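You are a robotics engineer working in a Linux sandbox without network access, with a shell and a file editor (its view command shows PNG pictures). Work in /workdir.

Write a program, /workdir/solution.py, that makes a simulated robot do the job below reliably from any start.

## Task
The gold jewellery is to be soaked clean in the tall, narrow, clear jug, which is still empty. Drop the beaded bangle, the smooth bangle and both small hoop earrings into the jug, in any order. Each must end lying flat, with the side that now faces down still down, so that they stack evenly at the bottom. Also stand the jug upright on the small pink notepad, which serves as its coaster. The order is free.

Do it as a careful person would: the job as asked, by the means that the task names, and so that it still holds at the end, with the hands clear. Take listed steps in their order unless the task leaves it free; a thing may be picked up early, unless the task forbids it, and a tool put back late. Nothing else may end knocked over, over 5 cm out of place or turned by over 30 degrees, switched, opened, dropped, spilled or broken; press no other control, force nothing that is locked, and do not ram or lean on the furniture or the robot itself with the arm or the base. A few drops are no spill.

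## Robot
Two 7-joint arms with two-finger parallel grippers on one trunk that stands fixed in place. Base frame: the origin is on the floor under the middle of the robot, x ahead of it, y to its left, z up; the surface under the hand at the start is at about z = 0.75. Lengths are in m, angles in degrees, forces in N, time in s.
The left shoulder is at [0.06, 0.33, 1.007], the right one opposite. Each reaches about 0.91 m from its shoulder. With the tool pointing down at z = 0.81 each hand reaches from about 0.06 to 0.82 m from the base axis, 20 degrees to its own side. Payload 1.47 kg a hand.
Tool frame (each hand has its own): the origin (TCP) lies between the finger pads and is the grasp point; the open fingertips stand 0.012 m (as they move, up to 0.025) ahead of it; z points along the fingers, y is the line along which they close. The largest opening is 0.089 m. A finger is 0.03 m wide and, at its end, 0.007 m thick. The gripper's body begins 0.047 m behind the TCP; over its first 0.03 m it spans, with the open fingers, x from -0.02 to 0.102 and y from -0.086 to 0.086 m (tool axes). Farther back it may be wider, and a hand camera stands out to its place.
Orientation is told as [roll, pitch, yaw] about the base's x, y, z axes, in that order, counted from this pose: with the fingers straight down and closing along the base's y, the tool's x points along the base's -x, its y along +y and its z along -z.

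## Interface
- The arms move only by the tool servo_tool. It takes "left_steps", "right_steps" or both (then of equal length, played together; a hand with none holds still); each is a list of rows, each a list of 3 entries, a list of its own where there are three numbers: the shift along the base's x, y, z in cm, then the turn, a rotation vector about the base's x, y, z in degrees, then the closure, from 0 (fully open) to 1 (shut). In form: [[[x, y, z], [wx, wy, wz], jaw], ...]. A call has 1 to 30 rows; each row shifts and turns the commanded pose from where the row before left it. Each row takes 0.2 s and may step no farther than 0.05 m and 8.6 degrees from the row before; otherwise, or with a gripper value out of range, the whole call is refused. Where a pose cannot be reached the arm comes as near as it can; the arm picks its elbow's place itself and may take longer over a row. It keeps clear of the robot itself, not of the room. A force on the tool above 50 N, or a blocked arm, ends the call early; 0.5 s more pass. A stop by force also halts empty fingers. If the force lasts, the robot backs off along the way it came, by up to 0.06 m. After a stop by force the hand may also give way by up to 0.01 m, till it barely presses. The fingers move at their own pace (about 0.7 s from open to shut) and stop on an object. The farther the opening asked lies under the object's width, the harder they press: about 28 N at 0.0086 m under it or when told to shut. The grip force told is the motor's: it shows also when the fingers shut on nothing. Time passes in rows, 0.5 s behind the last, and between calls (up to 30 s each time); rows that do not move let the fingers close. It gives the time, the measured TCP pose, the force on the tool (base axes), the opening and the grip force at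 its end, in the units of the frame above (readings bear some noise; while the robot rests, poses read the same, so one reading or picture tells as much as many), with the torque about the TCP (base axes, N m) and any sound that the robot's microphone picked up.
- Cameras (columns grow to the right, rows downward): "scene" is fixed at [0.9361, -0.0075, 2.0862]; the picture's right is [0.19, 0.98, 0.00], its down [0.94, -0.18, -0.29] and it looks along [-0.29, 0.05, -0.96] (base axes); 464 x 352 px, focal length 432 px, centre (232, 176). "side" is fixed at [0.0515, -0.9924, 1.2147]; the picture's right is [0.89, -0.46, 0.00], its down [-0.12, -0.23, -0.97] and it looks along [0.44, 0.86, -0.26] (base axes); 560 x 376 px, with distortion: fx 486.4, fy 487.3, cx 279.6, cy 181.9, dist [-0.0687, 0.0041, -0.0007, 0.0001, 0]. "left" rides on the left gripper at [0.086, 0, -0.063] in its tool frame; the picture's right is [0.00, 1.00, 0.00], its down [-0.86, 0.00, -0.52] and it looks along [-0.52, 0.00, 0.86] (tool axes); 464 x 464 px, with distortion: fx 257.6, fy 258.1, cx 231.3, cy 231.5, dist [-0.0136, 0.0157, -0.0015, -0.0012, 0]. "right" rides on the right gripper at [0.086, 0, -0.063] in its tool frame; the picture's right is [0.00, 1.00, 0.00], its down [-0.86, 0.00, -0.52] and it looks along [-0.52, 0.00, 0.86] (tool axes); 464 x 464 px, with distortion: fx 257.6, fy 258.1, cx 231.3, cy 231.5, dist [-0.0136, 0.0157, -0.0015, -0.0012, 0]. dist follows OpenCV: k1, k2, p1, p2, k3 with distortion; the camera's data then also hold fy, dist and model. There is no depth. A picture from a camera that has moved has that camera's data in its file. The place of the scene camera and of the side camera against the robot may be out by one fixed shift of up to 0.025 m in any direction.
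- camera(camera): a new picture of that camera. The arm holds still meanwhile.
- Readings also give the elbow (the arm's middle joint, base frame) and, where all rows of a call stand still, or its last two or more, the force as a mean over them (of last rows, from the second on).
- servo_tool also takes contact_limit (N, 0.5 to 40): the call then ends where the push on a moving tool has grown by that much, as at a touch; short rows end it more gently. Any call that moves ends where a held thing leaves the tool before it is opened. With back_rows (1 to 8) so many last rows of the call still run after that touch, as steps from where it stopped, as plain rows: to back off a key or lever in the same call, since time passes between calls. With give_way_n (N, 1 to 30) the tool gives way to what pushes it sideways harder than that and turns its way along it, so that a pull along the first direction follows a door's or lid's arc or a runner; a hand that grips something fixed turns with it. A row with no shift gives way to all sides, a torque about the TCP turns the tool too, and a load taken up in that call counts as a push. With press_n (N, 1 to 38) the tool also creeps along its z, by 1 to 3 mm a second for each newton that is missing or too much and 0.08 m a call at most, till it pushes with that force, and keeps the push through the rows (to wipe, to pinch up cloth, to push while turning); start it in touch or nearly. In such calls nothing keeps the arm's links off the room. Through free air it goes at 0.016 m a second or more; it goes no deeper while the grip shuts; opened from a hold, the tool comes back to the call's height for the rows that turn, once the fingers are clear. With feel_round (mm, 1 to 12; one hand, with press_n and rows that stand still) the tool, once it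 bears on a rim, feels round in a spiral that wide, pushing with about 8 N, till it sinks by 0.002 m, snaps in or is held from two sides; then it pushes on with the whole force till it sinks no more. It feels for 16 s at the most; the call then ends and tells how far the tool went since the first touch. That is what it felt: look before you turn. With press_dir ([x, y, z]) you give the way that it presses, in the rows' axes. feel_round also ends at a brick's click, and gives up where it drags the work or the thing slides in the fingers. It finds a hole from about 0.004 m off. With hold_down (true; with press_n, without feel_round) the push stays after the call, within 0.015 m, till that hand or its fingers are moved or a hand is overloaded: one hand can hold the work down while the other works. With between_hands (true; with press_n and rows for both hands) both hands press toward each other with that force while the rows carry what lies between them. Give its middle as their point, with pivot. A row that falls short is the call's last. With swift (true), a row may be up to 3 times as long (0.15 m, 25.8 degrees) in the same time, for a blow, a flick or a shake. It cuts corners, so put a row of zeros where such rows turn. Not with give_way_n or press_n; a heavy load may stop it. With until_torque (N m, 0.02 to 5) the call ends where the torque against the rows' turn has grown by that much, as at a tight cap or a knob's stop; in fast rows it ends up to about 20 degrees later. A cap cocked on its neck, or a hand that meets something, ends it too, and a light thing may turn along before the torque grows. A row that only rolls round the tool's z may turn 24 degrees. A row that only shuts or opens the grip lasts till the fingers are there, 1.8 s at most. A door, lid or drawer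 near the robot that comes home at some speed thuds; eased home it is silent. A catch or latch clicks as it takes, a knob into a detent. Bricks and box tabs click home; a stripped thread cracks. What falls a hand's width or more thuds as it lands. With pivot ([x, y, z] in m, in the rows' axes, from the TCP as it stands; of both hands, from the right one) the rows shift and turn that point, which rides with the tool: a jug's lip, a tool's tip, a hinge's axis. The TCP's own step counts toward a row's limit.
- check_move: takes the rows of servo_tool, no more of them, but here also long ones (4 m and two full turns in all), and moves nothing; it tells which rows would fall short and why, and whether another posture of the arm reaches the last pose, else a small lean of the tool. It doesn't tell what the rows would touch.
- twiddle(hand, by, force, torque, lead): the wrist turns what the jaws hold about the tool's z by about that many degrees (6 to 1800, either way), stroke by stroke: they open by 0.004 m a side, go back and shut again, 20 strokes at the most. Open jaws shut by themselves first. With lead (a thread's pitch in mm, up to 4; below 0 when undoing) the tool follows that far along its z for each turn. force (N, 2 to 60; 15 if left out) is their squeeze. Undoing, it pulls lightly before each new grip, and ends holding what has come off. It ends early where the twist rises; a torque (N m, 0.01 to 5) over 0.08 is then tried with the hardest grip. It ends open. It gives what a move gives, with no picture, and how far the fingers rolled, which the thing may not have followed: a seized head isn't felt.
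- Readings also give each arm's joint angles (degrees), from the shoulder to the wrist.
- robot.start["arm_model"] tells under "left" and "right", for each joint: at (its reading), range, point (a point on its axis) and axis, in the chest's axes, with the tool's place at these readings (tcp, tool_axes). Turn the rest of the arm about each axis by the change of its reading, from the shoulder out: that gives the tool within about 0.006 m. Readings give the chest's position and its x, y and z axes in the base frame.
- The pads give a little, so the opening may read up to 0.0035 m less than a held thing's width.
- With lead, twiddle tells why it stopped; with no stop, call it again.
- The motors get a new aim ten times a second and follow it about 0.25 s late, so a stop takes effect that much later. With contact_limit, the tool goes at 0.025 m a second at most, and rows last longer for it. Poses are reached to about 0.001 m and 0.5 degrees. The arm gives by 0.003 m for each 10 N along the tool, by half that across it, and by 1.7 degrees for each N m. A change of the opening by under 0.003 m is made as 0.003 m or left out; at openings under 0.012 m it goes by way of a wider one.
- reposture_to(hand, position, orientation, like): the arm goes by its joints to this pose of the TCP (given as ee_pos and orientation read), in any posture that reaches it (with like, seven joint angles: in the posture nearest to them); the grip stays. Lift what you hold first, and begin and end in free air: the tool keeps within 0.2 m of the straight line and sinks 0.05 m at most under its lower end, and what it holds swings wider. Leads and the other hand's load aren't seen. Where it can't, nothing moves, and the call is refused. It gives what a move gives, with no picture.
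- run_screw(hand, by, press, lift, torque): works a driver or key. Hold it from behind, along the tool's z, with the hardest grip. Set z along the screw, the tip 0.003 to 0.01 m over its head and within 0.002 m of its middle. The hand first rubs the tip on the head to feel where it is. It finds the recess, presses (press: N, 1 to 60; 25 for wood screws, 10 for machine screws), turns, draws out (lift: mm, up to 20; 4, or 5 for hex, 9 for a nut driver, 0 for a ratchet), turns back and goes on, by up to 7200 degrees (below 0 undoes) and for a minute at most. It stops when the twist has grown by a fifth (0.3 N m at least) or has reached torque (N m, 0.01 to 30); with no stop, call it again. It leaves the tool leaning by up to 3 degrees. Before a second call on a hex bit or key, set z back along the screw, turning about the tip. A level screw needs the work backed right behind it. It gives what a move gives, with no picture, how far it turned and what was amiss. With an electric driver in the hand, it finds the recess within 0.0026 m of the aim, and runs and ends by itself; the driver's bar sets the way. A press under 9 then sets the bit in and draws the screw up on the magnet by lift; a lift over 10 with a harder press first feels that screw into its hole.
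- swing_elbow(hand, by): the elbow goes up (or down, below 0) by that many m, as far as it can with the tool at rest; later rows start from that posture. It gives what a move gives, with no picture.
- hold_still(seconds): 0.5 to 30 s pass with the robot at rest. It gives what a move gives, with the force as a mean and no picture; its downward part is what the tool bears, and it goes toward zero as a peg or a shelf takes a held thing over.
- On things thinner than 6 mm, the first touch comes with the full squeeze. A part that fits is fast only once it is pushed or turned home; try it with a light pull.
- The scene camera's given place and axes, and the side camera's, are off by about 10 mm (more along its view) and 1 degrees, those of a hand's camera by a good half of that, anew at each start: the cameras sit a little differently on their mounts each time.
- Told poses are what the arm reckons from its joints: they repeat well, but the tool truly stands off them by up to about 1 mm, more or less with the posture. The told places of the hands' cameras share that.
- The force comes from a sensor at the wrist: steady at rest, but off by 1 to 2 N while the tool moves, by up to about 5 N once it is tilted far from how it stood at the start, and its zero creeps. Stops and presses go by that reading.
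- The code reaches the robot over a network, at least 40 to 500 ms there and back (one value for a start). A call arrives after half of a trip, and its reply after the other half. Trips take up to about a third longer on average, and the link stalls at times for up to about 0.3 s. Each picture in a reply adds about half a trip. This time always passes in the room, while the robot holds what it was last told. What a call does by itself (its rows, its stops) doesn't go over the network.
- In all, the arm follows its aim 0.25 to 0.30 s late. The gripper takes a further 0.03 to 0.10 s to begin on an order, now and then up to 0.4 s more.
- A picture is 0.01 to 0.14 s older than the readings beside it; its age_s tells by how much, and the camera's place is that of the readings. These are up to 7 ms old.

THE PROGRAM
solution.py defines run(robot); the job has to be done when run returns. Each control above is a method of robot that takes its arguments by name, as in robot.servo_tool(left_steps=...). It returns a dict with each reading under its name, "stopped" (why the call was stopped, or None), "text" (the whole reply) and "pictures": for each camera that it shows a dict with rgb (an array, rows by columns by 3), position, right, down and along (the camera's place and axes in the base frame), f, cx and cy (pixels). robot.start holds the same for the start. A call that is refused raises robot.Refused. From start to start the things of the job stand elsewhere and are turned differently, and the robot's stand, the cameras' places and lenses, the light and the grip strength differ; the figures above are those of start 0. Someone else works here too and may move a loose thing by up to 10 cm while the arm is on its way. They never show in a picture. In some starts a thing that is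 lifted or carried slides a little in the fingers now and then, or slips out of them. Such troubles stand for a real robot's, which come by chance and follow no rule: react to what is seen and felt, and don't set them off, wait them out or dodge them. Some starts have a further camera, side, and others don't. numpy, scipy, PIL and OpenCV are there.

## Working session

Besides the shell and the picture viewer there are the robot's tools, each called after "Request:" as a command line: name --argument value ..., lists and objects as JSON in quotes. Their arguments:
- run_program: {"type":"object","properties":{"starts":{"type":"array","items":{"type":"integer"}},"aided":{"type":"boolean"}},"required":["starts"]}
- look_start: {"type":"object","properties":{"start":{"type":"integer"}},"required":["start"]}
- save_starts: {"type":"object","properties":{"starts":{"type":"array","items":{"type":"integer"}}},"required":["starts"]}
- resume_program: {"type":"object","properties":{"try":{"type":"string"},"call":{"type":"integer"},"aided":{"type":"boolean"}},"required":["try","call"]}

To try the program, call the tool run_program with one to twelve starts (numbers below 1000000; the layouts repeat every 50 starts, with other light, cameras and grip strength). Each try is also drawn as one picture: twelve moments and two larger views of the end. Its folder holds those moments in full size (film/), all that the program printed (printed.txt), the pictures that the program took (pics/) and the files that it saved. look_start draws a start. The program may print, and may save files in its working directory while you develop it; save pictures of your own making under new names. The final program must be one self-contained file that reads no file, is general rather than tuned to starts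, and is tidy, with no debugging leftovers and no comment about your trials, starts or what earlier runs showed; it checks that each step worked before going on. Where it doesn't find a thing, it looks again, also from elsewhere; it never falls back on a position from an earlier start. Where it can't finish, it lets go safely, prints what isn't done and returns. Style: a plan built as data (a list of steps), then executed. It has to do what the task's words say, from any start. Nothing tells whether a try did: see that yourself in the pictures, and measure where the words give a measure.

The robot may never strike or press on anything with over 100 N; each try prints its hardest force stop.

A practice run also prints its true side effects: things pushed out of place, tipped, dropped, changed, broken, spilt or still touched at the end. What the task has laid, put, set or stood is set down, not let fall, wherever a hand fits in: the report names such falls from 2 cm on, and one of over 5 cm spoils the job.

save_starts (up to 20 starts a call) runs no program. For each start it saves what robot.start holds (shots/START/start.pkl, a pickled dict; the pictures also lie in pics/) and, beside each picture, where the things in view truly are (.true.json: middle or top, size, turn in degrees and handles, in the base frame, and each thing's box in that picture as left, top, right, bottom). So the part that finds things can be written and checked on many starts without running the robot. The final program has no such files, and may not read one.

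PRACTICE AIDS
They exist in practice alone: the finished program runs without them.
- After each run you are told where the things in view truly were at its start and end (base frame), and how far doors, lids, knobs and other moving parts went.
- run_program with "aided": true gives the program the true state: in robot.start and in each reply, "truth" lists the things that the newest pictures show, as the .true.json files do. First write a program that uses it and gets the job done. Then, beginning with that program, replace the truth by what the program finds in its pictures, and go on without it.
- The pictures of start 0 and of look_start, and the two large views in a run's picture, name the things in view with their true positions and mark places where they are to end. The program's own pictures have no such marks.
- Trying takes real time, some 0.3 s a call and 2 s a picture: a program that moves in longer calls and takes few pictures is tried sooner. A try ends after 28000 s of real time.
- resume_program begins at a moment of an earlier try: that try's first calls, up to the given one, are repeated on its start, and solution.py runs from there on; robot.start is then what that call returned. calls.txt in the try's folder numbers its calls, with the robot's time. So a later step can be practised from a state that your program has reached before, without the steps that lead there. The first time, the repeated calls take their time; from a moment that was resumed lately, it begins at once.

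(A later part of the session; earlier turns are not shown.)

View /workdir/runs/030_start0/film.png

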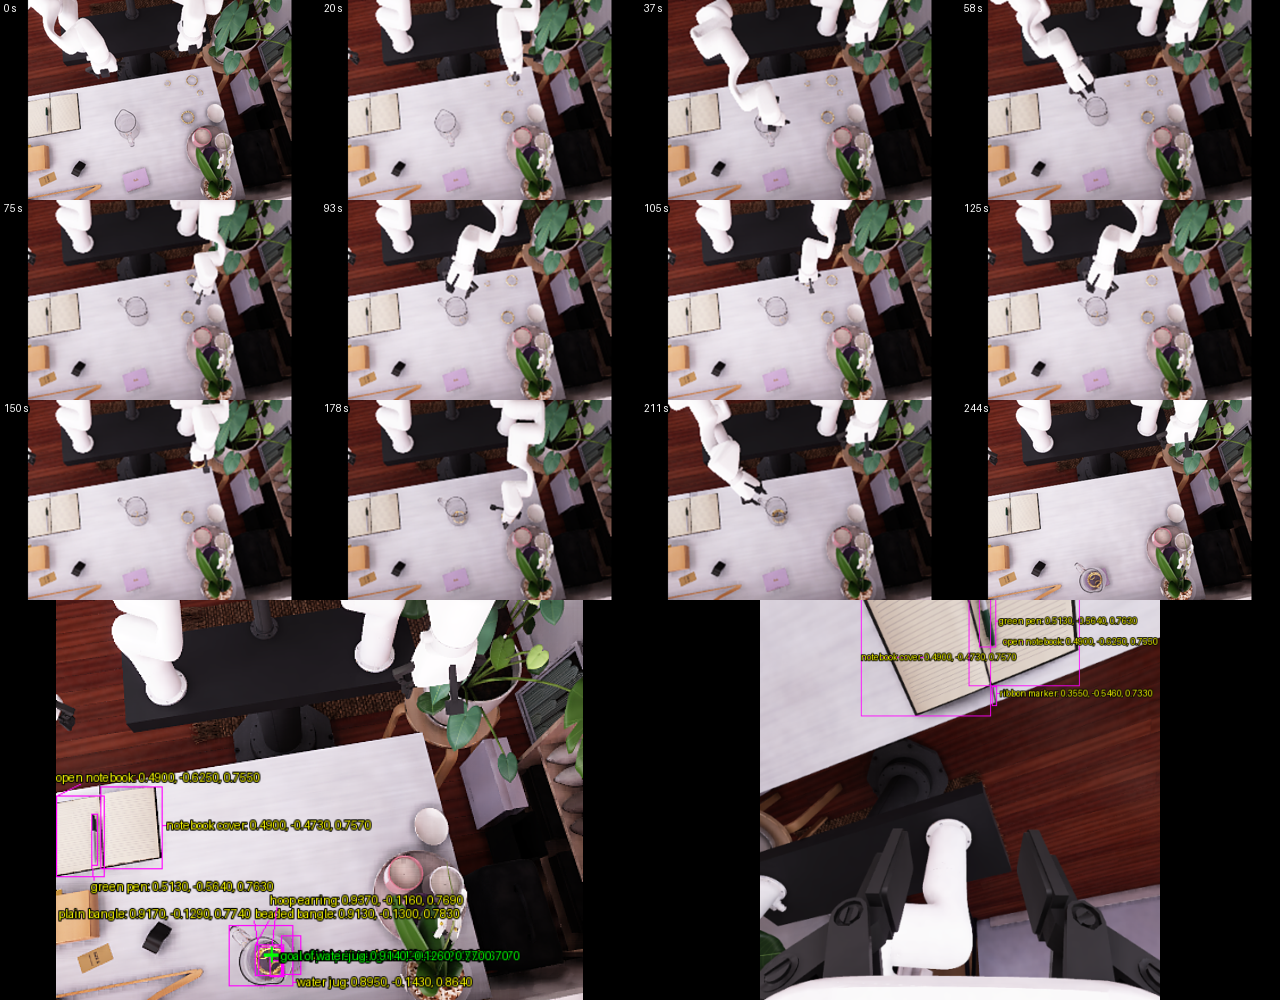

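Request:
run_program --starts '[1,7,18,22,31,34,4,11,12,17,25,3]' --aided true

```text
start 1: the program ran to its end; ended at 231 s after 136 calls; force stops 0; side effects: none; picture: runs/031_start1/film.png
truly, at the start (base frame, m): beaded bangle middle [0.472, 0.325, 0.755], turned 0.0 degrees; jug top [0.373, 0.094, 0.758], turned -45.0 degrees; plain bangle middle [0.29, 0.368, 0.753], turned -144.0 degrees; hoop earring middle [0.397, 0.224, 0.752], turned -83.0 degrees; hoop earring middle [0.236, 0.148, 0.752], turned 139.0 degrees; water jug middle [0.39, 0.077, 0.855], turned -45.0 degrees; spiral notepad middle [0.78, 0.109, 0.754], turned 30.0 degrees; trinket dish middle [0.493, 0.415, 0.759], turned 0.0 degrees; scented candle middle [0.618, 0.297, 0.806], turned -40.0 degrees; scented candle middle [0.662, 0.392, 0.806], turned 0.0 degrees
truly, at the end (base frame, m): beaded bangle middle [0.767, 0.115, 0.781], turned -82.0 degrees; jug top [0.778, 0.107, 0.767], turned -124.0 degrees; plain bangle middle [0.778, 0.104, 0.774], turned 140.0 degrees; hoop earring middle [0.746, 0.097, 0.769], turned -170.0 degrees; hoop earring middle [0.805, 0.112, 0.769], turned 4.0 degrees; water jug middle [0.764, 0.087, 0.864], turned -124.0 degrees; spiral notepad middle [0.78, 0.109, 0.754], turned 30.0 degrees; green pen middle [0.363, -0.514, 0.763], turned -1.0 degrees; notebook cover middle [0.34, -0.423, 0.757], turned to 0.0 degrees (shut 178.0, open 0.0); open notebook middle [0.34, -0.575, 0.755], turned 0.0 degrees; jewellery box lid middle [0.569, -0.6, 0.804], turned to -0.0 degrees (shut 0.0, open 105.0); ribbon marker middle [0.205, -0.496, 0.733]
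truly, parts that move: notebook cover turns from 178 (shut) to 0 (open) degrees: 0 at the start, 0 to 0 on the way, 0 at the end; jewellery box lid turns from 0 (shut) to 105 (open) degrees: -0 at the start, -0 to -0 on the way, -0 at the end
['stands True t 225.2 jug-pad -3,-2 tilt 0 h(-31,-10,11)t0 h(28,5,11)t0 p(1,-3,16)t0 b(-10,8,23)t12']

start 7: the program ran to its end; ended at 4828 s after 662 calls; force stops 0; side effects: none; picture: runs/031_start7/film.png
truly, at the start (base frame, m): beaded bangle middle [0.425, 0.234, 0.755], turned -132.0 degrees; jug top [0.262, -0.006, 0.758], turned 80.0 degrees; plain bangle middle [0.266, 0.338, 0.753], turned 27.0 degrees; hoop earring middle [0.466, 0.121, 0.752], turned -74.0 degrees; hoop earring middle [0.393, 0.133, 0.752], turned -167.0 degrees; water jug middle [0.266, 0.018, 0.855], turned 80.0 degrees; spiral notepad middle [0.78, -0.041, 0.754], turned -154.0 degrees; trinket dish middle [0.493, 0.415, 0.759], turned 0.0 degrees; scented candle middle [0.618, 0.297, 0.806], turned -40.0 degrees; scented candle middle [0.662, 0.392, 0.806], turned 0.0 degrees; round tray middle [0.675, 0.338, 0.757], turned 0.0 degrees; scented candle middle [0.715, 0.318, 0.8], turned -75.0 degrees; orchid vase middle [0.797, 0.298, 0.997], turned 0.0 degrees
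truly, at the end (base frame, m): beaded bangle middle [0.425, 0.234, 0.755], turned -132.0 degrees; jug top [0.262, -0.006, 0.758], turned 80.0 degrees; plain bangle middle [0.266, 0.338, 0.753], turned 27.0 degrees; hoop earring middle [0.466, 0.121, 0.752], turned -74.0 degrees; hoop earring middle [0.393, 0.133, 0.752], turned -167.0 degrees; water jug middle [0.266, 0.018, 0.855], turned 80.0 degrees; spiral notepad middle [0.78, -0.041, 0.754], turned -154.0 degrees; green pen middle [0.363, -0.514, 0.763], turned -1.0 degrees; notebook cover middle [0.34, -0.423, 0.757], turned to 0.0 degrees (shut 178.0, open 0.0); open notebook middle [0.34, -0.575, 0.755], turned 0.0 degrees; jewellery box lid middle [0.569, -0.6, 0.804], turned to -0.0 degrees (shut 0.0, open 105.0); ribbon marker middle [0.205, -0.496, 0.733]
truly, parts that move: notebook cover turns from 178 (shut) to 0 (open) degrees: 0 at the start, 0 to 0 on the way, 0 at the end; jewellery box lid turns from 0 (shut) to 105 (open) degrees: -0 at the start, -0 to -0 on the way, -0 at the end
 was not found
drop the second hoop earring into the jug: the jug was not found
drop the second hoop earring into the jug: the jug was not found
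drop the second hoop earring into the jug: the jug was not found
drop the second hoop earring into the jug: the jug was not found
drop the second hoop earring into the jug: the jug was not found
drop the second hoop earring into the jug: the jug was not found
drop the second hoop earring into the jug: the jug was not found
drop the second hoop earring into the jug: the jug was not found
Not done: drop the second hoop earring into the jug.
drop the smooth bangle into the jug: the jug was not found
drop the smooth bangle into the jug: the jug was not found
drop the smooth bangle into the jug: the jug was not found
drop the smooth bangle into the jug: the jug was not found
drop the smooth bangle into the jug: the jug was not found
drop the smooth bangle into the jug: the jug was not found
drop the smooth bangle into the jug: the jug was not found
drop the smooth bangle into the jug: the jug was not found
drop the smooth bangle into the jug: the jug was not found
drop the smooth bangle into the jug: the jug was not found
Not done: drop the smooth bangle into the jug.
drop the beaded bangle into the jug: the jug was not found
drop the beaded bangle into the jug: the jug was not found
drop the beaded bangle into the jug: the jug was not found
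drop the beaded bangle into the jug: the jug was not found
drop the beaded bangle into the jug: the jug was not found
drop the beaded bangle into the jug: the jug was not found
drop the beaded bangle into the jug: the jug was not found
drop the beaded bangle into the jug: the jug was not found
drop the beaded bangle into the jug: the jug was not found
drop the beaded bangle into the jug: the jug was not found
Not done: drop the beaded bangle into the jug.
stand the jug on the notepad: the jug or the notepad was not found
stand the jug on the notepad: the jug was not found
stand the jug on the notepad: the jug or the notepad was not found
stand the jug on the notepad: the jug was not found
stand the jug on the notepad: the jug or the notepad was not found
stand the jug on the notepad: the jug was not found
stand the jug on the notepad: the jug or the notepad was not found
stand the jug on the notepad: the jug was not found
stand the jug on the notepad: the jug or the notepad was not found
stand the jug on the notepad: the jug was not found
Not done: stand the jug on the notepad.
[]

start 18: the program ran to its end; ended at 746 s after 301 calls; force stops 1, the hardest at 50 N; side effects: none; picture: runs/031_start18/film.png
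truly, at the start (base frame, m): beaded bangle middle [0.672, 0.275, 0.755], turned 0.0 degrees; jug top [0.696, -0.168, 0.758], turned -93.0 degrees; plain bangle middle [0.453, 0.191, 0.753], turned -128.0 degrees; hoop earring middle [0.727, 0.25, 0.752], turned 0.0 degrees; hoop earring middle [0.572, 0.154, 0.752], turned 158.0 degrees; water jug middle [0.695, -0.192, 0.855], turned -93.0 degrees; spiral notepad middle [0.839, -0.008, 0.754], turned -166.0 degrees; trinket dish middle [0.693, 0.365, 0.759], turned 0.0 degrees; scented candle middle [0.818, 0.247, 0.806], turned -40.0 degrees; scented candle middle [0.862, 0.342, 0.806], turned 0.0 degrees
truly, at the end (base frame, m): beaded bangle middle [0.835, -0.009, 0.777], turned -28.0 degrees; jug top [0.843, -0.01, 0.767], turned -134.0 degrees; plain bangle middle [0.849, -0.007, 0.77], turned -127.0 degrees; hoop earring middle [0.727, 0.259, 0.752], turned -18.0 degrees; hoop earring middle [0.572, 0.154, 0.752], turned 158.0 degrees; water jug middle [0.826, -0.027, 0.864], turned -134.0 degrees; spiral notepad middle [0.839, -0.008, 0.754], turned -166.0 degrees; ribbon marker middle [0.405, -0.546, 0.733]; notebook cover middle [0.54, -0.473, 0.757], turned to 0.0 degrees (shut 178.0, open 0.0); green pen middle [0.563, -0.564, 0.763], turned -1.0 degrees
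truly, parts that move: notebook cover turns from 178 (shut) to 0 (open) degrees: 0 at the start, 0 to 0 on the way, 0 at the end
drop the first hoop earring into the jug: the hand met something above the hoop earring
drop the first hoop earring into the jug: the hoop earring is no longer where it was
drop the first hoop earring into the jug: the hand met something above the hoop earring
drop the first hoop earring into the jug: the fingers missed the hoop earring
drop the first hoop earring into the jug: the fingers missed the hoop earring
Not done: drop the first hoop earring into the jug.
drop the second hoop earring into the jug: the fingers missed the hoop earring
drop the second hoop earring into the jug: the fingers missed the hoop earring
drop the second hoop earring into the jug: the fingers missed the hoop earring
drop the second hoop earring into the jug: the fingers missed the hoop earring
drop the second hoop earring into the jug: the fingers missed the hoop earring
Not done: drop the second hoop earring into the jug.
drop the beaded bangle into the jug: the hand met something above the beaded bangle
['stands True t 735.5 jug-pad 4,-2 tilt 0 p(6,3,12)t0 b(-8,1,19)t8']

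start 22: the program ran to its end; ended at 672 s after 316 calls; force stops 0; side effects: spiral pad was pushed out of place; picture: runs/031_start22/film.png
truly, at the start (base frame, m): beaded bangle middle [0.618, 0.243, 0.755], turned -127.0 degrees; jug top [0.605, 0.052, 0.758], turned -140.0 degrees; plain bangle middle [0.401, 0.278, 0.753], turned -167.0 degrees; hoop earring middle [0.759, 0.022, 0.752], turned -120.0 degrees; hoop earring middle [0.507, 0.304, 0.752], turned 177.0 degrees; water jug middle [0.587, 0.037, 0.855], turned -140.0 degrees; spiral notepad middle [0.834, -0.202, 0.754], turned -179.0 degrees; trinket dish middle [0.643, 0.365, 0.759], turned 0.0 degrees
truly, at the end (base frame, m): beaded bangle middle [0.937, -0.255, 0.783], turned -147.0 degrees; jug top [0.923, -0.261, 0.767], turned -151.0 degrees; plain bangle middle [0.941, -0.256, 0.774], turned 174.0 degrees; hoop earring middle [0.955, -0.272, 0.769], turned -36.0 degrees; hoop earring middle [0.914, -0.243, 0.769], turned 148.0 degrees; water jug middle [0.902, -0.273, 0.864], turned -151.0 degrees; spiral notepad middle [0.92, -0.261, 0.754], turned -176.0 degrees; notebook cover middle [0.49, -0.473, 0.757], turned to 0.0 degrees (shut 178.0, open 0.0); ribbon marker middle [0.355, -0.546, 0.733]; green pen middle [0.513, -0.564, 0.763], turned -1.0 degrees; open notebook middle [0.49, -0.625, 0.755], turned 0.0 degrees
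truly, parts that move: notebook cover turns from 178 (shut) to 0 (open) degrees: 0 at the start, 0 to 0 on the way, 0 at the end; jewellery box lid turns from 0 (shut) to 105 (open) degrees: -0 at the start, -0 to -0 on the way, -0 at the end
drop the first hoop earring into the jug: the fingers missed the hoop earring
drop the second hoop earring into the jug: no hoop earring was found on the table
stand the jug on the notepad: the jug was not seen clearly from above
stand the jug on the notepad: the jug or the notepad was not found
stand the jug on the notepad: the jug was not found
stand the jug on the notepad: the jug or the notepad was not found
stand the jug on the notepad: the jug was not found
stand the jug on the notepad: the jug or the notepad was not found
stand the jug on the notepad: the jug was not found
Not done: stand the jug on the notepad.
['stands False t 400.2 jug-pad -122,58 tilt 0 h(32,-10,2)t0 h(-9,18,2)t0 p(17,6,7)t0 b(14,6,16)t1']

start 31: the program ran to its end; ended at 453 s after 192 calls; force stops 0; side effects: none; picture: runs/031_start31/film.png
truly, at the start (base frame, m): beaded bangle middle [0.594, 0.303, 0.755], turned -158.0 degrees; plain bangle middle [0.471, 0.366, 0.753], turned -37.0 degrees; hoop earring middle [0.858, 0.138, 0.752], turned 122.0 degrees; hoop earring middle [0.493, 0.271, 0.752], turned 153.0 degrees; water jug middle [0.437, 0.086, 0.855], turned 95.0 degrees; spiral notepad middle [0.625, -0.054, 0.754], turned -138.0 degrees; trinket dish middle [0.643, 0.415, 0.759], turned 0.0 degrees
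truly, at the end (base frame, m): beaded bangle middle [0.614, -0.055, 0.776], turned 152.0 degrees; jug top [0.627, -0.054, 0.767], turned -129.0 degrees; plain bangle middle [0.644, -0.047, 0.77], turned -49.0 degrees; hoop earring middle [0.868, 0.147, 0.752], turned 112.0 degrees; hoop earring middle [0.493, 0.271, 0.752], turned 153.0 degrees; water jug middle [0.612, -0.073, 0.864], turned -129.0 degrees; spiral notepad middle [0.625, -0.054, 0.754], turned -138.0 degrees; ribbon marker middle [0.355, -0.496, 0.733]; green pen middle [0.513, -0.514, 0.763], turned -1.0 degrees; notebook cover middle [0.49, -0.423, 0.757], turned to 0.0 degrees (shut 178.0, open 0.0); open notebook middle [0.49, -0.575, 0.755], turned 0.0 degrees
truly, parts that move: notebook cover turns from 178 (shut) to 0 (open) degrees: 0 at the start, 0 to 0 on the way, 0 at the end
drop the first hoop earring into the jug: the fingers missed the hoop earring
drop the first hoop earring into the jug: the hoop earring cannot be reached
drop the first hoop earring into the jug: the hoop earring cannot be reached
drop the first hoop earring into the jug: the hoop earring cannot be reached
drop the first hoop earring into the jug: the hoop earring cannot be reached
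Not done: drop the first hoop earring into the jug.
drop the second hoop earring into the jug: the hoop earring cannot be reached
drop the second hoop earring into the jug: the hoop earring cannot be reached
drop the second hoop earring into the jug: the hoop earring cannot be reached
drop the second hoop earring into the jug: the hoop earring cannot be reached
drop the second hoop earring into the jug: the hoop earring cannot be reached
Not done: drop the second hoop earring into the jug.
['stands True t 445.8 jug-pad 2,-0 tilt 0 p(17,7,12)t0 b(-13,-1,18)t7']

start 34: the program crashed; ended at 835 s after 431 calls; force stops 0; side effects: spiral pad was pushed out of place; picture: runs/031_start34/film.png
truly, at the start (base frame, m): beaded bangle middle [0.413, 0.246, 0.755], turned -19.0 degrees; jug top [0.388, -0.148, 0.758], turned -7.0 degrees; plain bangle middle [0.254, 0.365, 0.753], turned -146.0 degrees; hoop earring middle [0.609, 0.155, 0.752], turned -165.0 degrees; hoop earring middle [0.377, 0.382, 0.752], turned -137.0 degrees; water jug middle [0.412, -0.151, 0.855], turned -7.0 degrees; spiral notepad middle [0.763, 0.144, 0.754], turned 178.0 degrees; scented candle middle [0.618, 0.297, 0.806], turned -40.0 degrees; trinket dish middle [0.493, 0.415, 0.759], turned 0.0 degrees; scented candle middle [0.662, 0.392, 0.806], turned 0.0 degrees; round tray middle [0.675, 0.338, 0.757], turned 0.0 degrees; scented candle middle [0.715, 0.318, 0.8], turned -75.0 degrees; orchid vase middle [0.797, 0.298, 0.997], turned 0.0 degrees
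truly, at the end (base frame, m): beaded bangle middle [0.82, 0.205, 0.779], turned -34.0 degrees; jug top [0.814, 0.192, 0.767], turned -143.0 degrees; plain bangle middle [0.831, 0.187, 0.772], turned -60.0 degrees; hoop earring middle [0.792, 0.194, 0.769], turned -162.0 degrees; hoop earring middle [0.374, 0.38, 0.752], turned -138.0 degrees; water jug middle [0.795, 0.177, 0.864], turned -143.0 degrees; spiral notepad middle [0.812, 0.193, 0.754], turned 150.0 degrees; orchid vase middle [0.8, 0.299, 0.997], turned 2.0 degrees; scented candle middle [0.618, 0.297, 0.806], turned -40.0 degrees; scented candle middle [0.715, 0.318, 0.8], turned -75.0 degrees; scented candle middle [0.662, 0.392, 0.806], turned 0.0 degrees; round tray middle [0.675, 0.338, 0.757], turned 0.0 degrees; trinket dish middle [0.493, 0.415, 0.759], turned 0.0 degrees
truly, parts that move: notebook cover turns from 178 (shut) to 0 (open) degrees: 0 at the start, 0 to 0 on the way, 0 at the end; jewellery box lid turns from 0 (shut) to 105 (open) degrees: -0 at the start, -0 to -0 on the way, -0 at the end
drop the second hoop earring into the jug: the jug is out of reach
drop the second hoop earring into the jug: the jug is out of reach
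drop the second hoop earring into the jug: the jug is out of reach
drop the second hoop earring into the jug: the jug is out of reach
drop the second hoop earring into the jug: the jug is out of reach
Not done: drop the second hoop earring into the jug.
drop the smooth bangle into the jug: the smooth bangle slipped
drop the smooth bangle into the jug: the jug has moved
drop the beaded bangle into the jug: the smooth bangle is no longer where it was
stand the jug on the notepad: the jug was not seen clearly from above
stand the jug on the notepad: the jug or the notepad was not found
stand the jug on the notepad: the jug was not seen clearly from above
stand the jug on the notepad: the jug or the notepad was not found
Traceback (most recent call last):
  File "solution.py", line 1231, in run
    _truth(robot.start); _run(robot); _w('elbow',_S['elbow'],'cpu',round(_time.process_time()))
                         ~~~~^^^^^^^
  File "solution.py", line 1153, in run
    if not carry_out(job, step):
           ~~~~~~~~~^^^^^^^^^^^
  File "solution.py", line 1143, in carry_out
    if step.check(job, *step.arguments):
       ~~~~~~~~~~^^^^^^^^^^^^^^^^^^^^^^
  File "solution.py", line 1177, in g
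    r=f(self,*a,**k)
  File "solution.py", line 1098, in stands_on_pad
    pad = find_pad(view, self.pad.centre, 0.05) or self.pad
                         ^^^^^^^^^^^^^^^
AttributeError: 'NoneType' object has no attribute 'centre'

start 4: the program ran to its end; ended at 418 s after 239 calls; force stops 0; side effects: none; picture: runs/031_start4/film.png
truly, at the start (base frame, m): beaded bangle middle [0.602, 0.222, 0.755], turned -176.0 degrees; plain bangle middle [0.479, 0.2, 0.753], turned 45.0 degrees; hoop earring middle [0.677, 0.25, 0.752], turned 0.0 degrees; hoop earring middle [0.374, 0.231, 0.752], turned -43.0 degrees; water jug middle [0.635, 0.045, 0.855], turned -175.0 degrees; spiral notepad middle [0.897, -0.124, 0.754], turned -101.0 degrees; trinket dish middle [0.643, 0.365, 0.759], turned 0.0 degrees; scented candle middle [0.768, 0.247, 0.806], turned -40.0 degrees; scented candle middle [0.812, 0.342, 0.806], turned 0.0 degrees; round tray middle [0.825, 0.288, 0.757], turned 0.0 degrees
truly, at the end (base frame, m): beaded bangle middle [0.888, -0.125, 0.778], turned -177.0 degrees; jug top [0.9, -0.117, 0.767], turned -166.0 degrees; plain bangle middle [0.91, -0.114, 0.772], turned 58.0 degrees; hoop earring middle [0.904, -0.096, 0.769], turned 79.0 degrees; hoop earring middle [0.374, 0.232, 0.752], turned -45.0 degrees; water jug middle [0.877, -0.123, 0.864], turned -166.0 degrees; spiral notepad middle [0.897, -0.124, 0.754], turned -101.0 degrees; notebook cover middle [0.49, -0.473, 0.757], turned to 0.0 degrees (shut 178.0, open 0.0); ribbon marker middle [0.355, -0.546, 0.733]; green pen middle [0.513, -0.564, 0.763], turned -1.0 degrees; open notebook middle [0.49, -0.625, 0.755], turned 0.0 degrees
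truly, parts that move: notebook cover turns from 178 (shut) to 0 (open) degrees: 0 at the start, 0 to 0 on the way, 0 at the end
drop the second hoop earring into the jug: the jug is out of reach
drop the second hoop earring into the jug: the jug is out of reach
drop the second hoop earring into the jug: the jug is out of reach
drop the second hoop earring into the jug: the jug is out of reach
drop the second hoop earring into the jug: the jug is out of reach
Not done: drop the second hoop earring into the jug.
['stands True t 412.1 jug-pad 3,7 tilt 0 h(4,21,11)t0 p(10,3,14)t4 b(-12,-8,20)t10']

start 11: the program crashed; ended at 610 s after 316 calls; force stops 0; side effects: none; picture: runs/031_start11/film.png
truly, at the start (base frame, m): beaded bangle middle [0.558, 0.197, 0.755], turned 83.0 degrees; jug top [0.611, -0.17, 0.758], turned 177.0 degrees; plain bangle middle [0.564, 0.08, 0.753], turned 117.0 degrees; hoop earring middle [0.653, 0.204, 0.752], turned 139.0 degrees; hoop earring middle [0.389, -0.027, 0.752], turned -125.0 degrees; water jug middle [0.587, -0.169, 0.855], turned 177.0 degrees; spiral notepad middle [0.869, 0.088, 0.754], turned -20.0 degrees; trinket dish middle [0.643, 0.365, 0.759], turned 0.0 degrees; scented candle middle [0.768, 0.247, 0.806], turned -40.0 degrees; scented candle middle [0.812, 0.342, 0.806], turned 0.0 degrees; round tray middle [0.825, 0.288, 0.757], turned 0.0 degrees; scented candle middle [0.865, 0.268, 0.8], turned -75.0 degrees
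truly, at the end (base frame, m): beaded bangle middle [0.87, 0.086, 0.781], turned 61.0 degrees; jug top [0.865, 0.089, 0.767], turned -153.0 degrees; plain bangle middle [0.867, 0.087, 0.772], turned 101.0 degrees; hoop earring middle [0.855, 0.111, 0.769], turned 111.0 degrees; hoop earring middle [0.391, -0.033, 0.752], turned -129.0 degrees; water jug middle [0.843, 0.078, 0.864], turned -153.0 degrees; spiral notepad middle [0.869, 0.088, 0.754], turned -20.0 degrees; scented candle middle [0.768, 0.247, 0.806], turned -40.0 degrees; orchid vase middle [0.947, 0.248, 0.997], turned 0.0 degrees; scented candle middle [0.865, 0.268, 0.8], turned -75.0 degrees; scented candle middle [0.812, 0.342, 0.806], turned 0.0 degrees; round tray middle [0.825, 0.288, 0.757], turned 0.0 degrees; trinket dish middle [0.643, 0.365, 0.759], turned 0.0 degrees
truly, parts that move: notebook cover turns from 178 (shut) to 0 (open) degrees: 0 at the start, 0 to 0 on the way, 0 at the end
drop the second hoop earring into the jug: the jug is out of reach
drop the second hoop earring into the jug: the jug is out of reach
drop the second hoop earring into the jug: the jug is out of reach
drop the second hoop earring into the jug: the jug is out of reach
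drop the second hoop earring into the jug: the jug is out of reach
Not done: drop the second hoop earring into the jug.
stand the jug on the notepad: the jug was not seen clearly from above
stand the jug on the notepad: the jug or the notepad was not found
stand the jug on the notepad: the jug was not found
stand the jug on the notepad: the jug or the notepad was not found
Traceback (most recent call last):
  File "solution.py", line 1231, in run
    _truth(robot.start); _run(robot); _w('elbow',_S['elbow'],'cpu',round(_time.process_time()))
                         ~~~~^^^^^^^
  File "solution.py", line 1153, in run
    if not carry_out(job, step):
           ~~~~~~~~~^^^^^^^^^^^
  File "solution.py", line 1143, in carry_out
    if step.check(job, *step.arguments):
       ~~~~~~~~~~^^^^^^^^^^^^^^^^^^^^^^
  File "solution.py", line 1177, in g
    r=f(self,*a,**k)
  File "solution.py", line 1098, in stands_on_pad
    pad = find_pad(view, self.pad.centre, 0.05) or self.pad
                         ^^^^^^^^^^^^^^^
AttributeError: 'NoneType' object has no attribute 'centre'

start 12: the program ran to its end; ended at 298 s after 182 calls; force stops 0; side effects: none; picture: runs/031_start12/film.png
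truly, at the start (base frame, m): beaded bangle middle [0.555, 0.153, 0.755], turned 43.0 degrees; jug top [0.675, -0.066, 0.758], turned 151.0 degrees; plain bangle middle [0.461, 0.303, 0.753], turned 54.0 degrees; hoop earring middle [0.456, 0.171, 0.752], turned 46.0 degrees; hoop earring middle [0.372, 0.326, 0.752], turned 51.0 degrees; water jug middle [0.654, -0.054, 0.855], turned 151.0 degrees; spiral notepad middle [0.879, -0.048, 0.754], turned 8.0 degrees; trinket dish middle [0.643, 0.365, 0.759], turned 0.0 degrees; scented candle middle [0.768, 0.247, 0.806], turned -40.0 degrees; scented candle middle [0.812, 0.342, 0.806], turned 0.0 degrees; notebook cover middle [0.49, -0.473, 0.757], turned to 0.0 degrees (shut 178.0, open 0.0); round tray middle [0.825, 0.288, 0.757], turned 0.0 degrees
truly, at the end (base frame, m): beaded bangle middle [0.878, -0.045, 0.783], turned 52.0 degrees; jug top [0.877, -0.045, 0.767], turned -136.0 degrees; plain bangle middle [0.879, -0.045, 0.774], turned 56.0 degrees; hoop earring middle [0.898, -0.026, 0.769], turned 48.0 degrees; hoop earring middle [0.861, -0.064, 0.769], turned -127.0 degrees; water jug middle [0.86, -0.062, 0.864], turned -136.0 degrees; spiral notepad middle [0.879, -0.048, 0.754], turned 8.0 degrees; notebook cover middle [0.49, -0.473, 0.757], turned to 0.0 degrees (shut 178.0, open 0.0); ribbon marker middle [0.355, -0.546, 0.733]; green pen middle [0.513, -0.564, 0.763], turned -1.0 degrees; open notebook middle [0.49, -0.625, 0.755], turned 0.0 degrees
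truly, parts that move: notebook cover turns from 178 (shut) to 0 (open) degrees: 0 at the start, 0 to 0 on the way, 0 at the end
drop the beaded bangle into the jug: the left arm fell short: stopped in row 3 (left hand): the held thing left the tool; the commanded pose is now the measured one
['stands True t 292.4 jug-pad -2,3 tilt 0 h(21,19,11)t0 h(-16,-19,11)t0 p(2,0,16)t0 b(1,0,25)t0']

start 17: the program ran to its end; ended at 245 s after 154 calls; force stops 0; side effects: none; picture: runs/031_start17/film.png
truly, at the start (base frame, m): beaded bangle middle [0.622, 0.325, 0.755], turned 0.0 degrees; jug top [0.445, 0.077, 0.758], turned -137.0 degrees; plain bangle middle [0.536, 0.218, 0.753], turned 174.0 degrees; hoop earring middle [0.627, 0.245, 0.752], turned -64.0 degrees; hoop earring middle [0.534, 0.325, 0.752], turned 110.0 degrees; water jug middle [0.427, 0.061, 0.855], turned -137.0 degrees; spiral notepad middle [0.831, 0.12, 0.754], turned 176.0 degrees; trinket dish middle [0.643, 0.415, 0.759], turned 0.0 degrees; notebook cover middle [0.49, -0.423, 0.757], turned to 0.0 degrees (shut 178.0, open 0.0); scented candle middle [0.768, 0.297, 0.806], turned -40.0 degrees
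truly, at the end (base frame, m): beaded bangle middle [0.83, 0.119, 0.778], turned -2.0 degrees; jug top [0.832, 0.121, 0.767], turned -125.0 degrees; plain bangle middle [0.838, 0.106, 0.77], turned -81.0 degrees; hoop earring middle [0.842, 0.102, 0.769], turned -54.0 degrees; hoop earring middle [0.814, 0.151, 0.769], turned 120.0 degrees; water jug middle [0.818, 0.101, 0.864], turned -125.0 degrees; spiral notepad middle [0.831, 0.12, 0.754], turned 176.0 degrees; ribbon marker middle [0.355, -0.496, 0.733]; green pen middle [0.513, -0.514, 0.763], turned -1.0 degrees; notebook cover middle [0.49, -0.423, 0.757], turned to 0.0 degrees (shut 178.0, open 0.0); open notebook middle [0.49, -0.575, 0.755], turned 0.0 degrees
truly, parts that move: notebook cover turns from 178 (shut) to 0 (open) degrees: 0 at the start, 0 to 0 on the way, 0 at the end
['stands True t 240.6 jug-pad 1,1 tilt 0 h(10,-19,11)t0 h(-18,30,11)t0 p(6,-15,12)t180 b(-2,-2,20)t2']

start 25: the program ran to its end; ended at 434 s after 247 calls; force stops 0; side effects: none; picture: runs/031_start25/film.png
truly, at the start (base frame, m): beaded bangle middle [0.605, 0.149, 0.755], turned -53.0 degrees; plain bangle middle [0.422, 0.279, 0.753], turned 67.0 degrees; hoop earring middle [0.52, 0.334, 0.752], turned -167.0 degrees; hoop earring middle [0.451, -0.007, 0.752], turned 172.0 degrees; water jug middle [0.582, -0.031, 0.855], turned 108.0 degrees; spiral notepad middle [0.885, -0.011, 0.754], turned 56.0 degrees; trinket dish middle [0.643, 0.365, 0.759], turned 0.0 degrees
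truly, at the end (base frame, m): beaded bangle middle [0.89, -0.008, 0.78], turned 50.0 degrees; jug top [0.892, -0.012, 0.767], turned -154.0 degrees; plain bangle middle [0.894, -0.012, 0.772], turned 161.0 degrees; hoop earring middle [0.519, 0.334, 0.752], turned -165.0 degrees; hoop earring middle [0.895, -0.039, 0.769], turned -81.0 degrees; water jug middle [0.87, -0.023, 0.864], turned -154.0 degrees; spiral notepad middle [0.885, -0.011, 0.754], turned 56.0 degrees; notebook cover middle [0.49, -0.473, 0.757], turned to 0.0 degrees (shut 178.0, open 0.0); ribbon marker middle [0.355, -0.546, 0.733]; green pen middle [0.513, -0.564, 0.763], turned -1.0 degrees; open notebook middle [0.49, -0.625, 0.755], turned 0.0 degrees
truly, parts that move: notebook cover turns from 178 (shut) to 0 (open) degrees: 0 at the start, 0 to 0 on the way, 0 at the end
drop the second hoop earring into the jug: the jug is out of reach
drop the second hoop earring into the jug: the jug is out of reach
drop the second hoop earring into the jug: the jug is out of reach
drop the second hoop earring into the jug: the jug is out of reach
drop the second hoop earring into the jug: the jug is out of reach
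Not done: drop the second hoop earring into the jug.
['stands True t 428.9 jug-pad 7,-1 tilt 0 h(3,-27,11)t0 p(2,0,14)t5 b(-2,4,22)t5']

start 3: the program ran to its end; ended at 251 s after 161 calls; force stops 0; side effects: none; picture: runs/031_start3/film.png
truly, at the start (base frame, m): beaded bangle middle [0.643, 0.194, 0.755], turned -79.0 degrees; jug top [0.603, -0.183, 0.758], turned -61.0 degrees; plain bangle middle [0.455, 0.276, 0.753], turned -67.0 degrees; hoop earring middle [0.64, 0.279, 0.752], turned 3.0 degrees; hoop earring middle [0.651, 0.077, 0.752], turned -30.0 degrees; water jug middle [0.615, -0.204, 0.855], turned -61.0 degrees; spiral notepad middle [0.891, -0.147, 0.754], turned 12.0 degrees; trinket dish middle [0.693, 0.365, 0.759], turned 0.0 degrees; scented candle middle [0.818, 0.247, 0.806], turned -40.0 degrees; scented candle middle [0.862, 0.342, 0.806], turned 0.0 degrees
truly, at the end (base frame, m): beaded bangle middle [0.896, -0.146, 0.783], turned -89.0 degrees; jug top [0.896, -0.147, 0.767], turned -143.0 degrees; plain bangle middle [0.897, -0.148, 0.774], turned -74.0 degrees; hoop earring middle [0.867, -0.147, 0.769], turned -179.0 degrees; hoop earring middle [0.931, -0.145, 0.769], turned 6.0 degrees; water jug middle [0.877, -0.162, 0.864], turned -143.0 degrees; spiral notepad middle [0.891, -0.147, 0.754], turned 12.0 degrees; ribbon marker middle [0.405, -0.546, 0.733]; notebook cover middle [0.54, -0.473, 0.757], turned to 0.0 degrees (shut 178.0, open 0.0); green pen middle [0.563, -0.564, 0.763], turned -1.0 degrees
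truly, parts that move: notebook cover turns from 178 (shut) to 0 (open) degrees: 0 at the start, 0 to 0 on the way, 0 at the end
['stands True t 246.4 jug-pad 5,-1 tilt 0 h(-29,1,11)t0 h(35,3,11)t0 p(1,-0,16)t0 b(-0,2,25)t0']
```

```bash
cd /workdir; for s in 1 17; do echo "== $s"; cat runs/031_start$s/trace.txt | cut -c1-170; done; echo == 7; head -8 runs/031_start7/trace.txt | cut -c1-170
```

```text
== 1
survey t 21.4 views 3 ['b3(-0,1)', 'h3(-0,-1)', 'h0(538,11)', 'h2(-0,1)', 's1(-4,4)'] jug [0.379 0.092] -44 pad [0.775 0.123]
pick hoop earring [0.397 0.223] left side 60 lean 0 cost 0.052 t 21.4
  sight ba 0,-1 seen 1,-1 -3 tilt 0 ho q0.85 post 0.056
  sight ba 0,-1 seen 1,-1 -6 tilt 0 ho q0.92 post 0.121
  grip 35.2/29.0 40.0/0.1 35.2/2.9 z 0.7748 Fz 0.0
  held t 46.6 tilt -0.9 off 2,1,0 err 1,-1,1 true tilt 1 from jug 26,130,-193
  held t 50.7 tilt -0.3 off 2,-0,-0 err 0,-0,0 true tilt 1 from jug 6,-23,40
  held t 53.4 tilt -0.7 off 0,1,0 err 1,-1,0 true tilt 1 from jug -0,-21,3
  jug left err 0,0 0 q1.00 gold 411
dropped True t 60.2 h(3,-33,2)t0
pick hoop earring [0.236 0.149] left side 30 lean 0 cost 0.281 t 60.2
  sight ba -0,1 seen -1,1 -1 tilt 0 ho q0.88 post 0.037
  sight ba -0,1 seen -1,1 -2 tilt 0 ho q0.88 post 0.127
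  grip 35.6/27.4 40.4/0.1 35.6/1.1 40.4/0.1 35.6/1.9 z 0.7747 Fz 1.4
  held t 86.9 tilt -2.6 off -0,-0,-0 err -1,1,0 true tilt 0 from jug -137,55,-193
  held t 91.1 tilt -0.3 off -0,-0,0 err -0,1,0 true tilt 0 from jug -2,21,39
  held t 93.4 tilt -1.5 off -1,-0,0 err -0,1,0 true tilt 0 from jug -1,21,4
  jug left err 0,0 0 q1.00 gold 843
dropped True t 98.3 h(3,-33,2)t0 h(1,28,2)t0
pick smooth bangle [0.286 0.372] left side -30 lean -10 cost 0.182 t 98.3
  sight ba 0,0 seen 0,-0  tilt 0 sm q1.00 
  sight ba 0,0 seen 0,0  tilt 0 sm q1.00 
  grip 63.2/27.7 68.0/0.0 63.2/2.3 z 0.7731 Fz -0.2
  held t 122.3 tilt -0.8 off 0,-0,-0 err -0,0,0 true tilt 0 from jug -83,275,-193
  held t 127.3 tilt -0.2 off -0,0,0 err -1,-0,-0 true tilt 0 from jug 1,1,40
  held t 130.3 tilt -0.9 off -0,-0,0 err 0,-0,-0 true tilt 1 from jug 1,0,6
  jug left err 0,0 0 q1.00 gold 2275
dropped True t 135.5 h(3,-33,2)t0 h(-0,28,2)t0 p(3,1,7)t0
pick beaded bangle [0.472 0.326] left side -120 lean 0 cost 0.062 t 135.5
  sight ba -0,1 seen -0,1  tilt 0 be q1.00 
  sight ba -0,1 seen 0,1  tilt 0 be q0.97 
   stop 159.6 left stopped in row 1 (left hand): the held thing left the tool; the comman [0.472  0.3258 0.7678]
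  grip 74.4/27.3 79.2/0.0 74.4/24.6 80.0/0.0 74.4/0.9 79.2/0.1 74.4/2.4 z 0.7678 Fz 0.1
  held t 166.1 tilt -1.4 off 0,1,0 err -0,0,-0 true tilt 0 from jug 99,232,-189
  held t 170.3 tilt -1.6 off -0,1,0 err -0,1,1 true tilt 0 from jug -0,-1,42
  held t 172.9 tilt -1.3 off -0,1,-0 err 0,1,0 true tilt 0 from jug -0,0,7
  held t 175.0 tilt -1.0 off -0,1,-0 err 0,1,0 true tilt 0 from jug -1,-3,7
  jug left err 0,0 0 q1.00 gold 4048
dropped True t 180.7 h(3,-33,2)t0 h(-0,28,2)t0 p(3,1,7)t0 b(-10,-8,14)t12
  jug right err 0,0 0 q1.00 gold 4069
handle w 0.0136 off 1,-1,1 [  27.   22.    4.  106.   40.   69. -125.]
  jug right err 0,-0 1 q0.97 gold 4607
stands True t 225.2 jug-pad -3,-2 tilt 0 h(-31,-10,11)t0 h(28,5,11)t0 p(1,-3,16)t0 b(-10,8,23)t12
elbow 0.346 cpu 25
== 17
survey t 20.0 views 3 ['b3(-1,0)', 's3(-1,-0)', 'h3(-0,-1)', 'h2(-1,1)'] jug [0.444 0.077] -136 pad [0.828 0.12 ]
  jug right err -1,-1 -1 q0.79 gold 0
rim right t 49.6 [0.48 0.04 0.98] [ 0.56 -0.06  0.98] 2
  jug right err -1,-3 0 q1.00 gold 0
pick hoop earring [0.627 0.244] left side -135 lean 0 cost 0.029 t 52.7
  sight ba -1,-2 seen -1,-2 -3 tilt 0 ho q0.89 post 0.010
  sight ba -1,-2 seen -1,-1 -4 tilt 0 ho q0.93 post 0.063
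  grip 35.5/20.4 40.3/0.6 35.5/2.1 z 0.7742 Fz 1.2
  held t 79.0 tilt -1.4 off -2,0,0 err 0,-1,-0 true tilt 0 from jug 97,280,-192
  held t 82.6 tilt -0.9 off -1,1,0 err -1,-1,0 true tilt 0 from jug 8,-22,39
  held t 84.5 tilt -0.7 off -0,0,-0 err -2,-1,1 true tilt 0 from jug 9,-19,4
  jug left err -1,-1 0 q1.00 gold 402
dropped True t 90.5 h(10,-20,2)t0
pick hoop earring [0.533 0.325] left side -15 lean 0 cost 0.011 t 90.5
  sight ba -1,0 seen -1,1 -1 tilt 0 ho q0.82 post 0.015
  sight ba -1,0 seen -1,0 -4 tilt 0 ho q0.88 post 0.074
  grip 35.9/20.5 41.1/0.1 35.9/1.7 z 0.7744 Fz 1.1
  held t 114.3 tilt -0.5 off -0,1,0 err -1,0,-0 true tilt 0 from jug 3,359,-192
  held t 119.0 tilt 1.2 off 0,0,0 err -1,-0,-0 true tilt 0 from jug -9,20,40
  held t 122.0 tilt 1.1 off -0,1,-0 err -1,0,-0 true tilt 0 from jug -9,19,4
  jug left err -1,-1 0 q1.00 gold 794
dropped True t 127.2 h(10,-20,2)t0 h(-9,21,2)t0
pick smooth bangle [0.535 0.217] left side -15 lean 0 cost 0.001 t 127.2
  sight ba -1,-1 seen -1,-1  tilt 0 sm q1.00 
  sight ba -1,-1 seen -1,-1  tilt 0 sm q1.00 
   stop 148.1 left stopped in row 1 (left hand): the held thing left the tool; the comman [0.5356 0.2172 0.7695]
  grip 67.0/20.9 72.2/0.1 67.0/1.5 z 0.7695 Fz 1.4
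  held t 149.4 tilt -0.5 off 0,0,0 err -1,-1,-1 true tilt 0 from jug 6,252,-191
  held t 153.1 tilt -0.5 off -0,1,-0 err -1,-0,-0 true tilt 0 from jug -0,-1,40
  held t 155.1 tilt -0.6 off -0,0,0 err -2,-1,-0 true tilt 0 from jug 1,1,6
  held t 156.8 tilt -0.5 off -0,0,0 err -1,-1,-0 true tilt 0 from jug 2,-0,5
  jug left err -1,-0 0 q1.00 gold 2506
dropped True t 161.4 h(10,-19,2)t0 h(-17,31,2)t0 p(6,-14,3)t180
pick beaded bangle [0.621 0.324] left side -135 lean 0 cost 0.150 t 161.4
  sight ba -1,-1 seen -1,-0  tilt 0 be q1.00 
  sight ba -1,-1 seen -1,-1  tilt 0 be q0.97 
  grip 77.0/20.6 81.8/0.1 77.0/0.4 82.1/0.1 77.0/2.0 z 0.7667 Fz 0.7
  held t 186.3 tilt -0.7 off -1,0,0 err -0,-0,-0 true tilt 0 from jug 91,360,-189
  held t 190.3 tilt -0.5 off -1,1,0 err -1,0,1 true tilt 0 from jug -0,-0,42
  held t 192.4 tilt -0.6 off -1,1,0 err -1,-0,-0 true tilt 0 from jug -1,1,7
  held t 194.3 tilt -0.8 off -1,1,0 err -1,-0,-0 true tilt 0 from jug -1,-1,7
  jug left err -1,-1 0 q1.00 gold 4389
dropped True t 200.0 h(10,-19,2)t0 h(-17,31,2)t0 p(6,-14,3)t180 b(-1,-1,11)t2
  jug right err -1,-0 0 q1.00 gold 4062
handle w 0.0137 off -0,0,1 [ 34.  -3.  -4. 143.  80.  15. -99.]
  jug right err -2,-1 0 q0.79 gold 4136
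stands True t 240.6 jug-pad 1,1 tilt 0 h(10,-19,11)t0 h(-18,30,11)t0 p(6,-15,12)t180 b(-2,-2,20)t2
elbow 0.33 cpu 25
== 7
survey t 57.9 views 8 ['b7(0,-1)', 's5(0,-1)', 'h6(-1,-0)', 'h6(0,-1)'] jug None None pad [ 0.78  -0.043]
survey t 115.6 views 8 ['b7(0,-1)', 's5(0,-0)', 'h6(0,-1)', 'h6(-1,-0)', 'h1(509,208)'] jug None None pad [ 0.78  -0.043]
survey t 174.7 views 8 ['b7(1,-1)', 's5(1,-1)', 'h6(1,-2)', 'h6(-0,-1)', 'h0(537,241)'] jug None None pad [ 0.78  -0.043]
survey t 233.0 views 8 ['b7(1,-1)', 's5(1,-1)', 'h6(1,-1)', 'h6(-0,-0)', 'h1(509,208)', 'h1(538,242)'] jug None None pad [ 0.78  -0.043]
survey t 296.0 views 8 ['b7(1,-1)', 's5(1,-1)', 'h6(1,-1)', 'h6(-0,-0)', 'h0(536,202)', 'h1(509,208)'] jug None None pad [ 0.78  -0.042]
survey t 363.2 views 8 ['b7(1,-1)', 's5(1,-1)', 'h6(0,-1)', 'h6(-0,-0)', 'h1(509,208)'] jug None None pad [ 0.78  -0.043]
survey t 440.6 views 8 ['b7(0,-1)', 's5(1,-1)', 'h6(1,-1)', 'h6(-0,-0)'] jug None None pad [ 0.78  -0.043]
survey t 514.7 views 8 ['b7(1,-1)', 's5(1,-1)', 'h6(-0,-0)', 'h6(1,-1)'] jug None None pad [ 0.78  -0.043]
```

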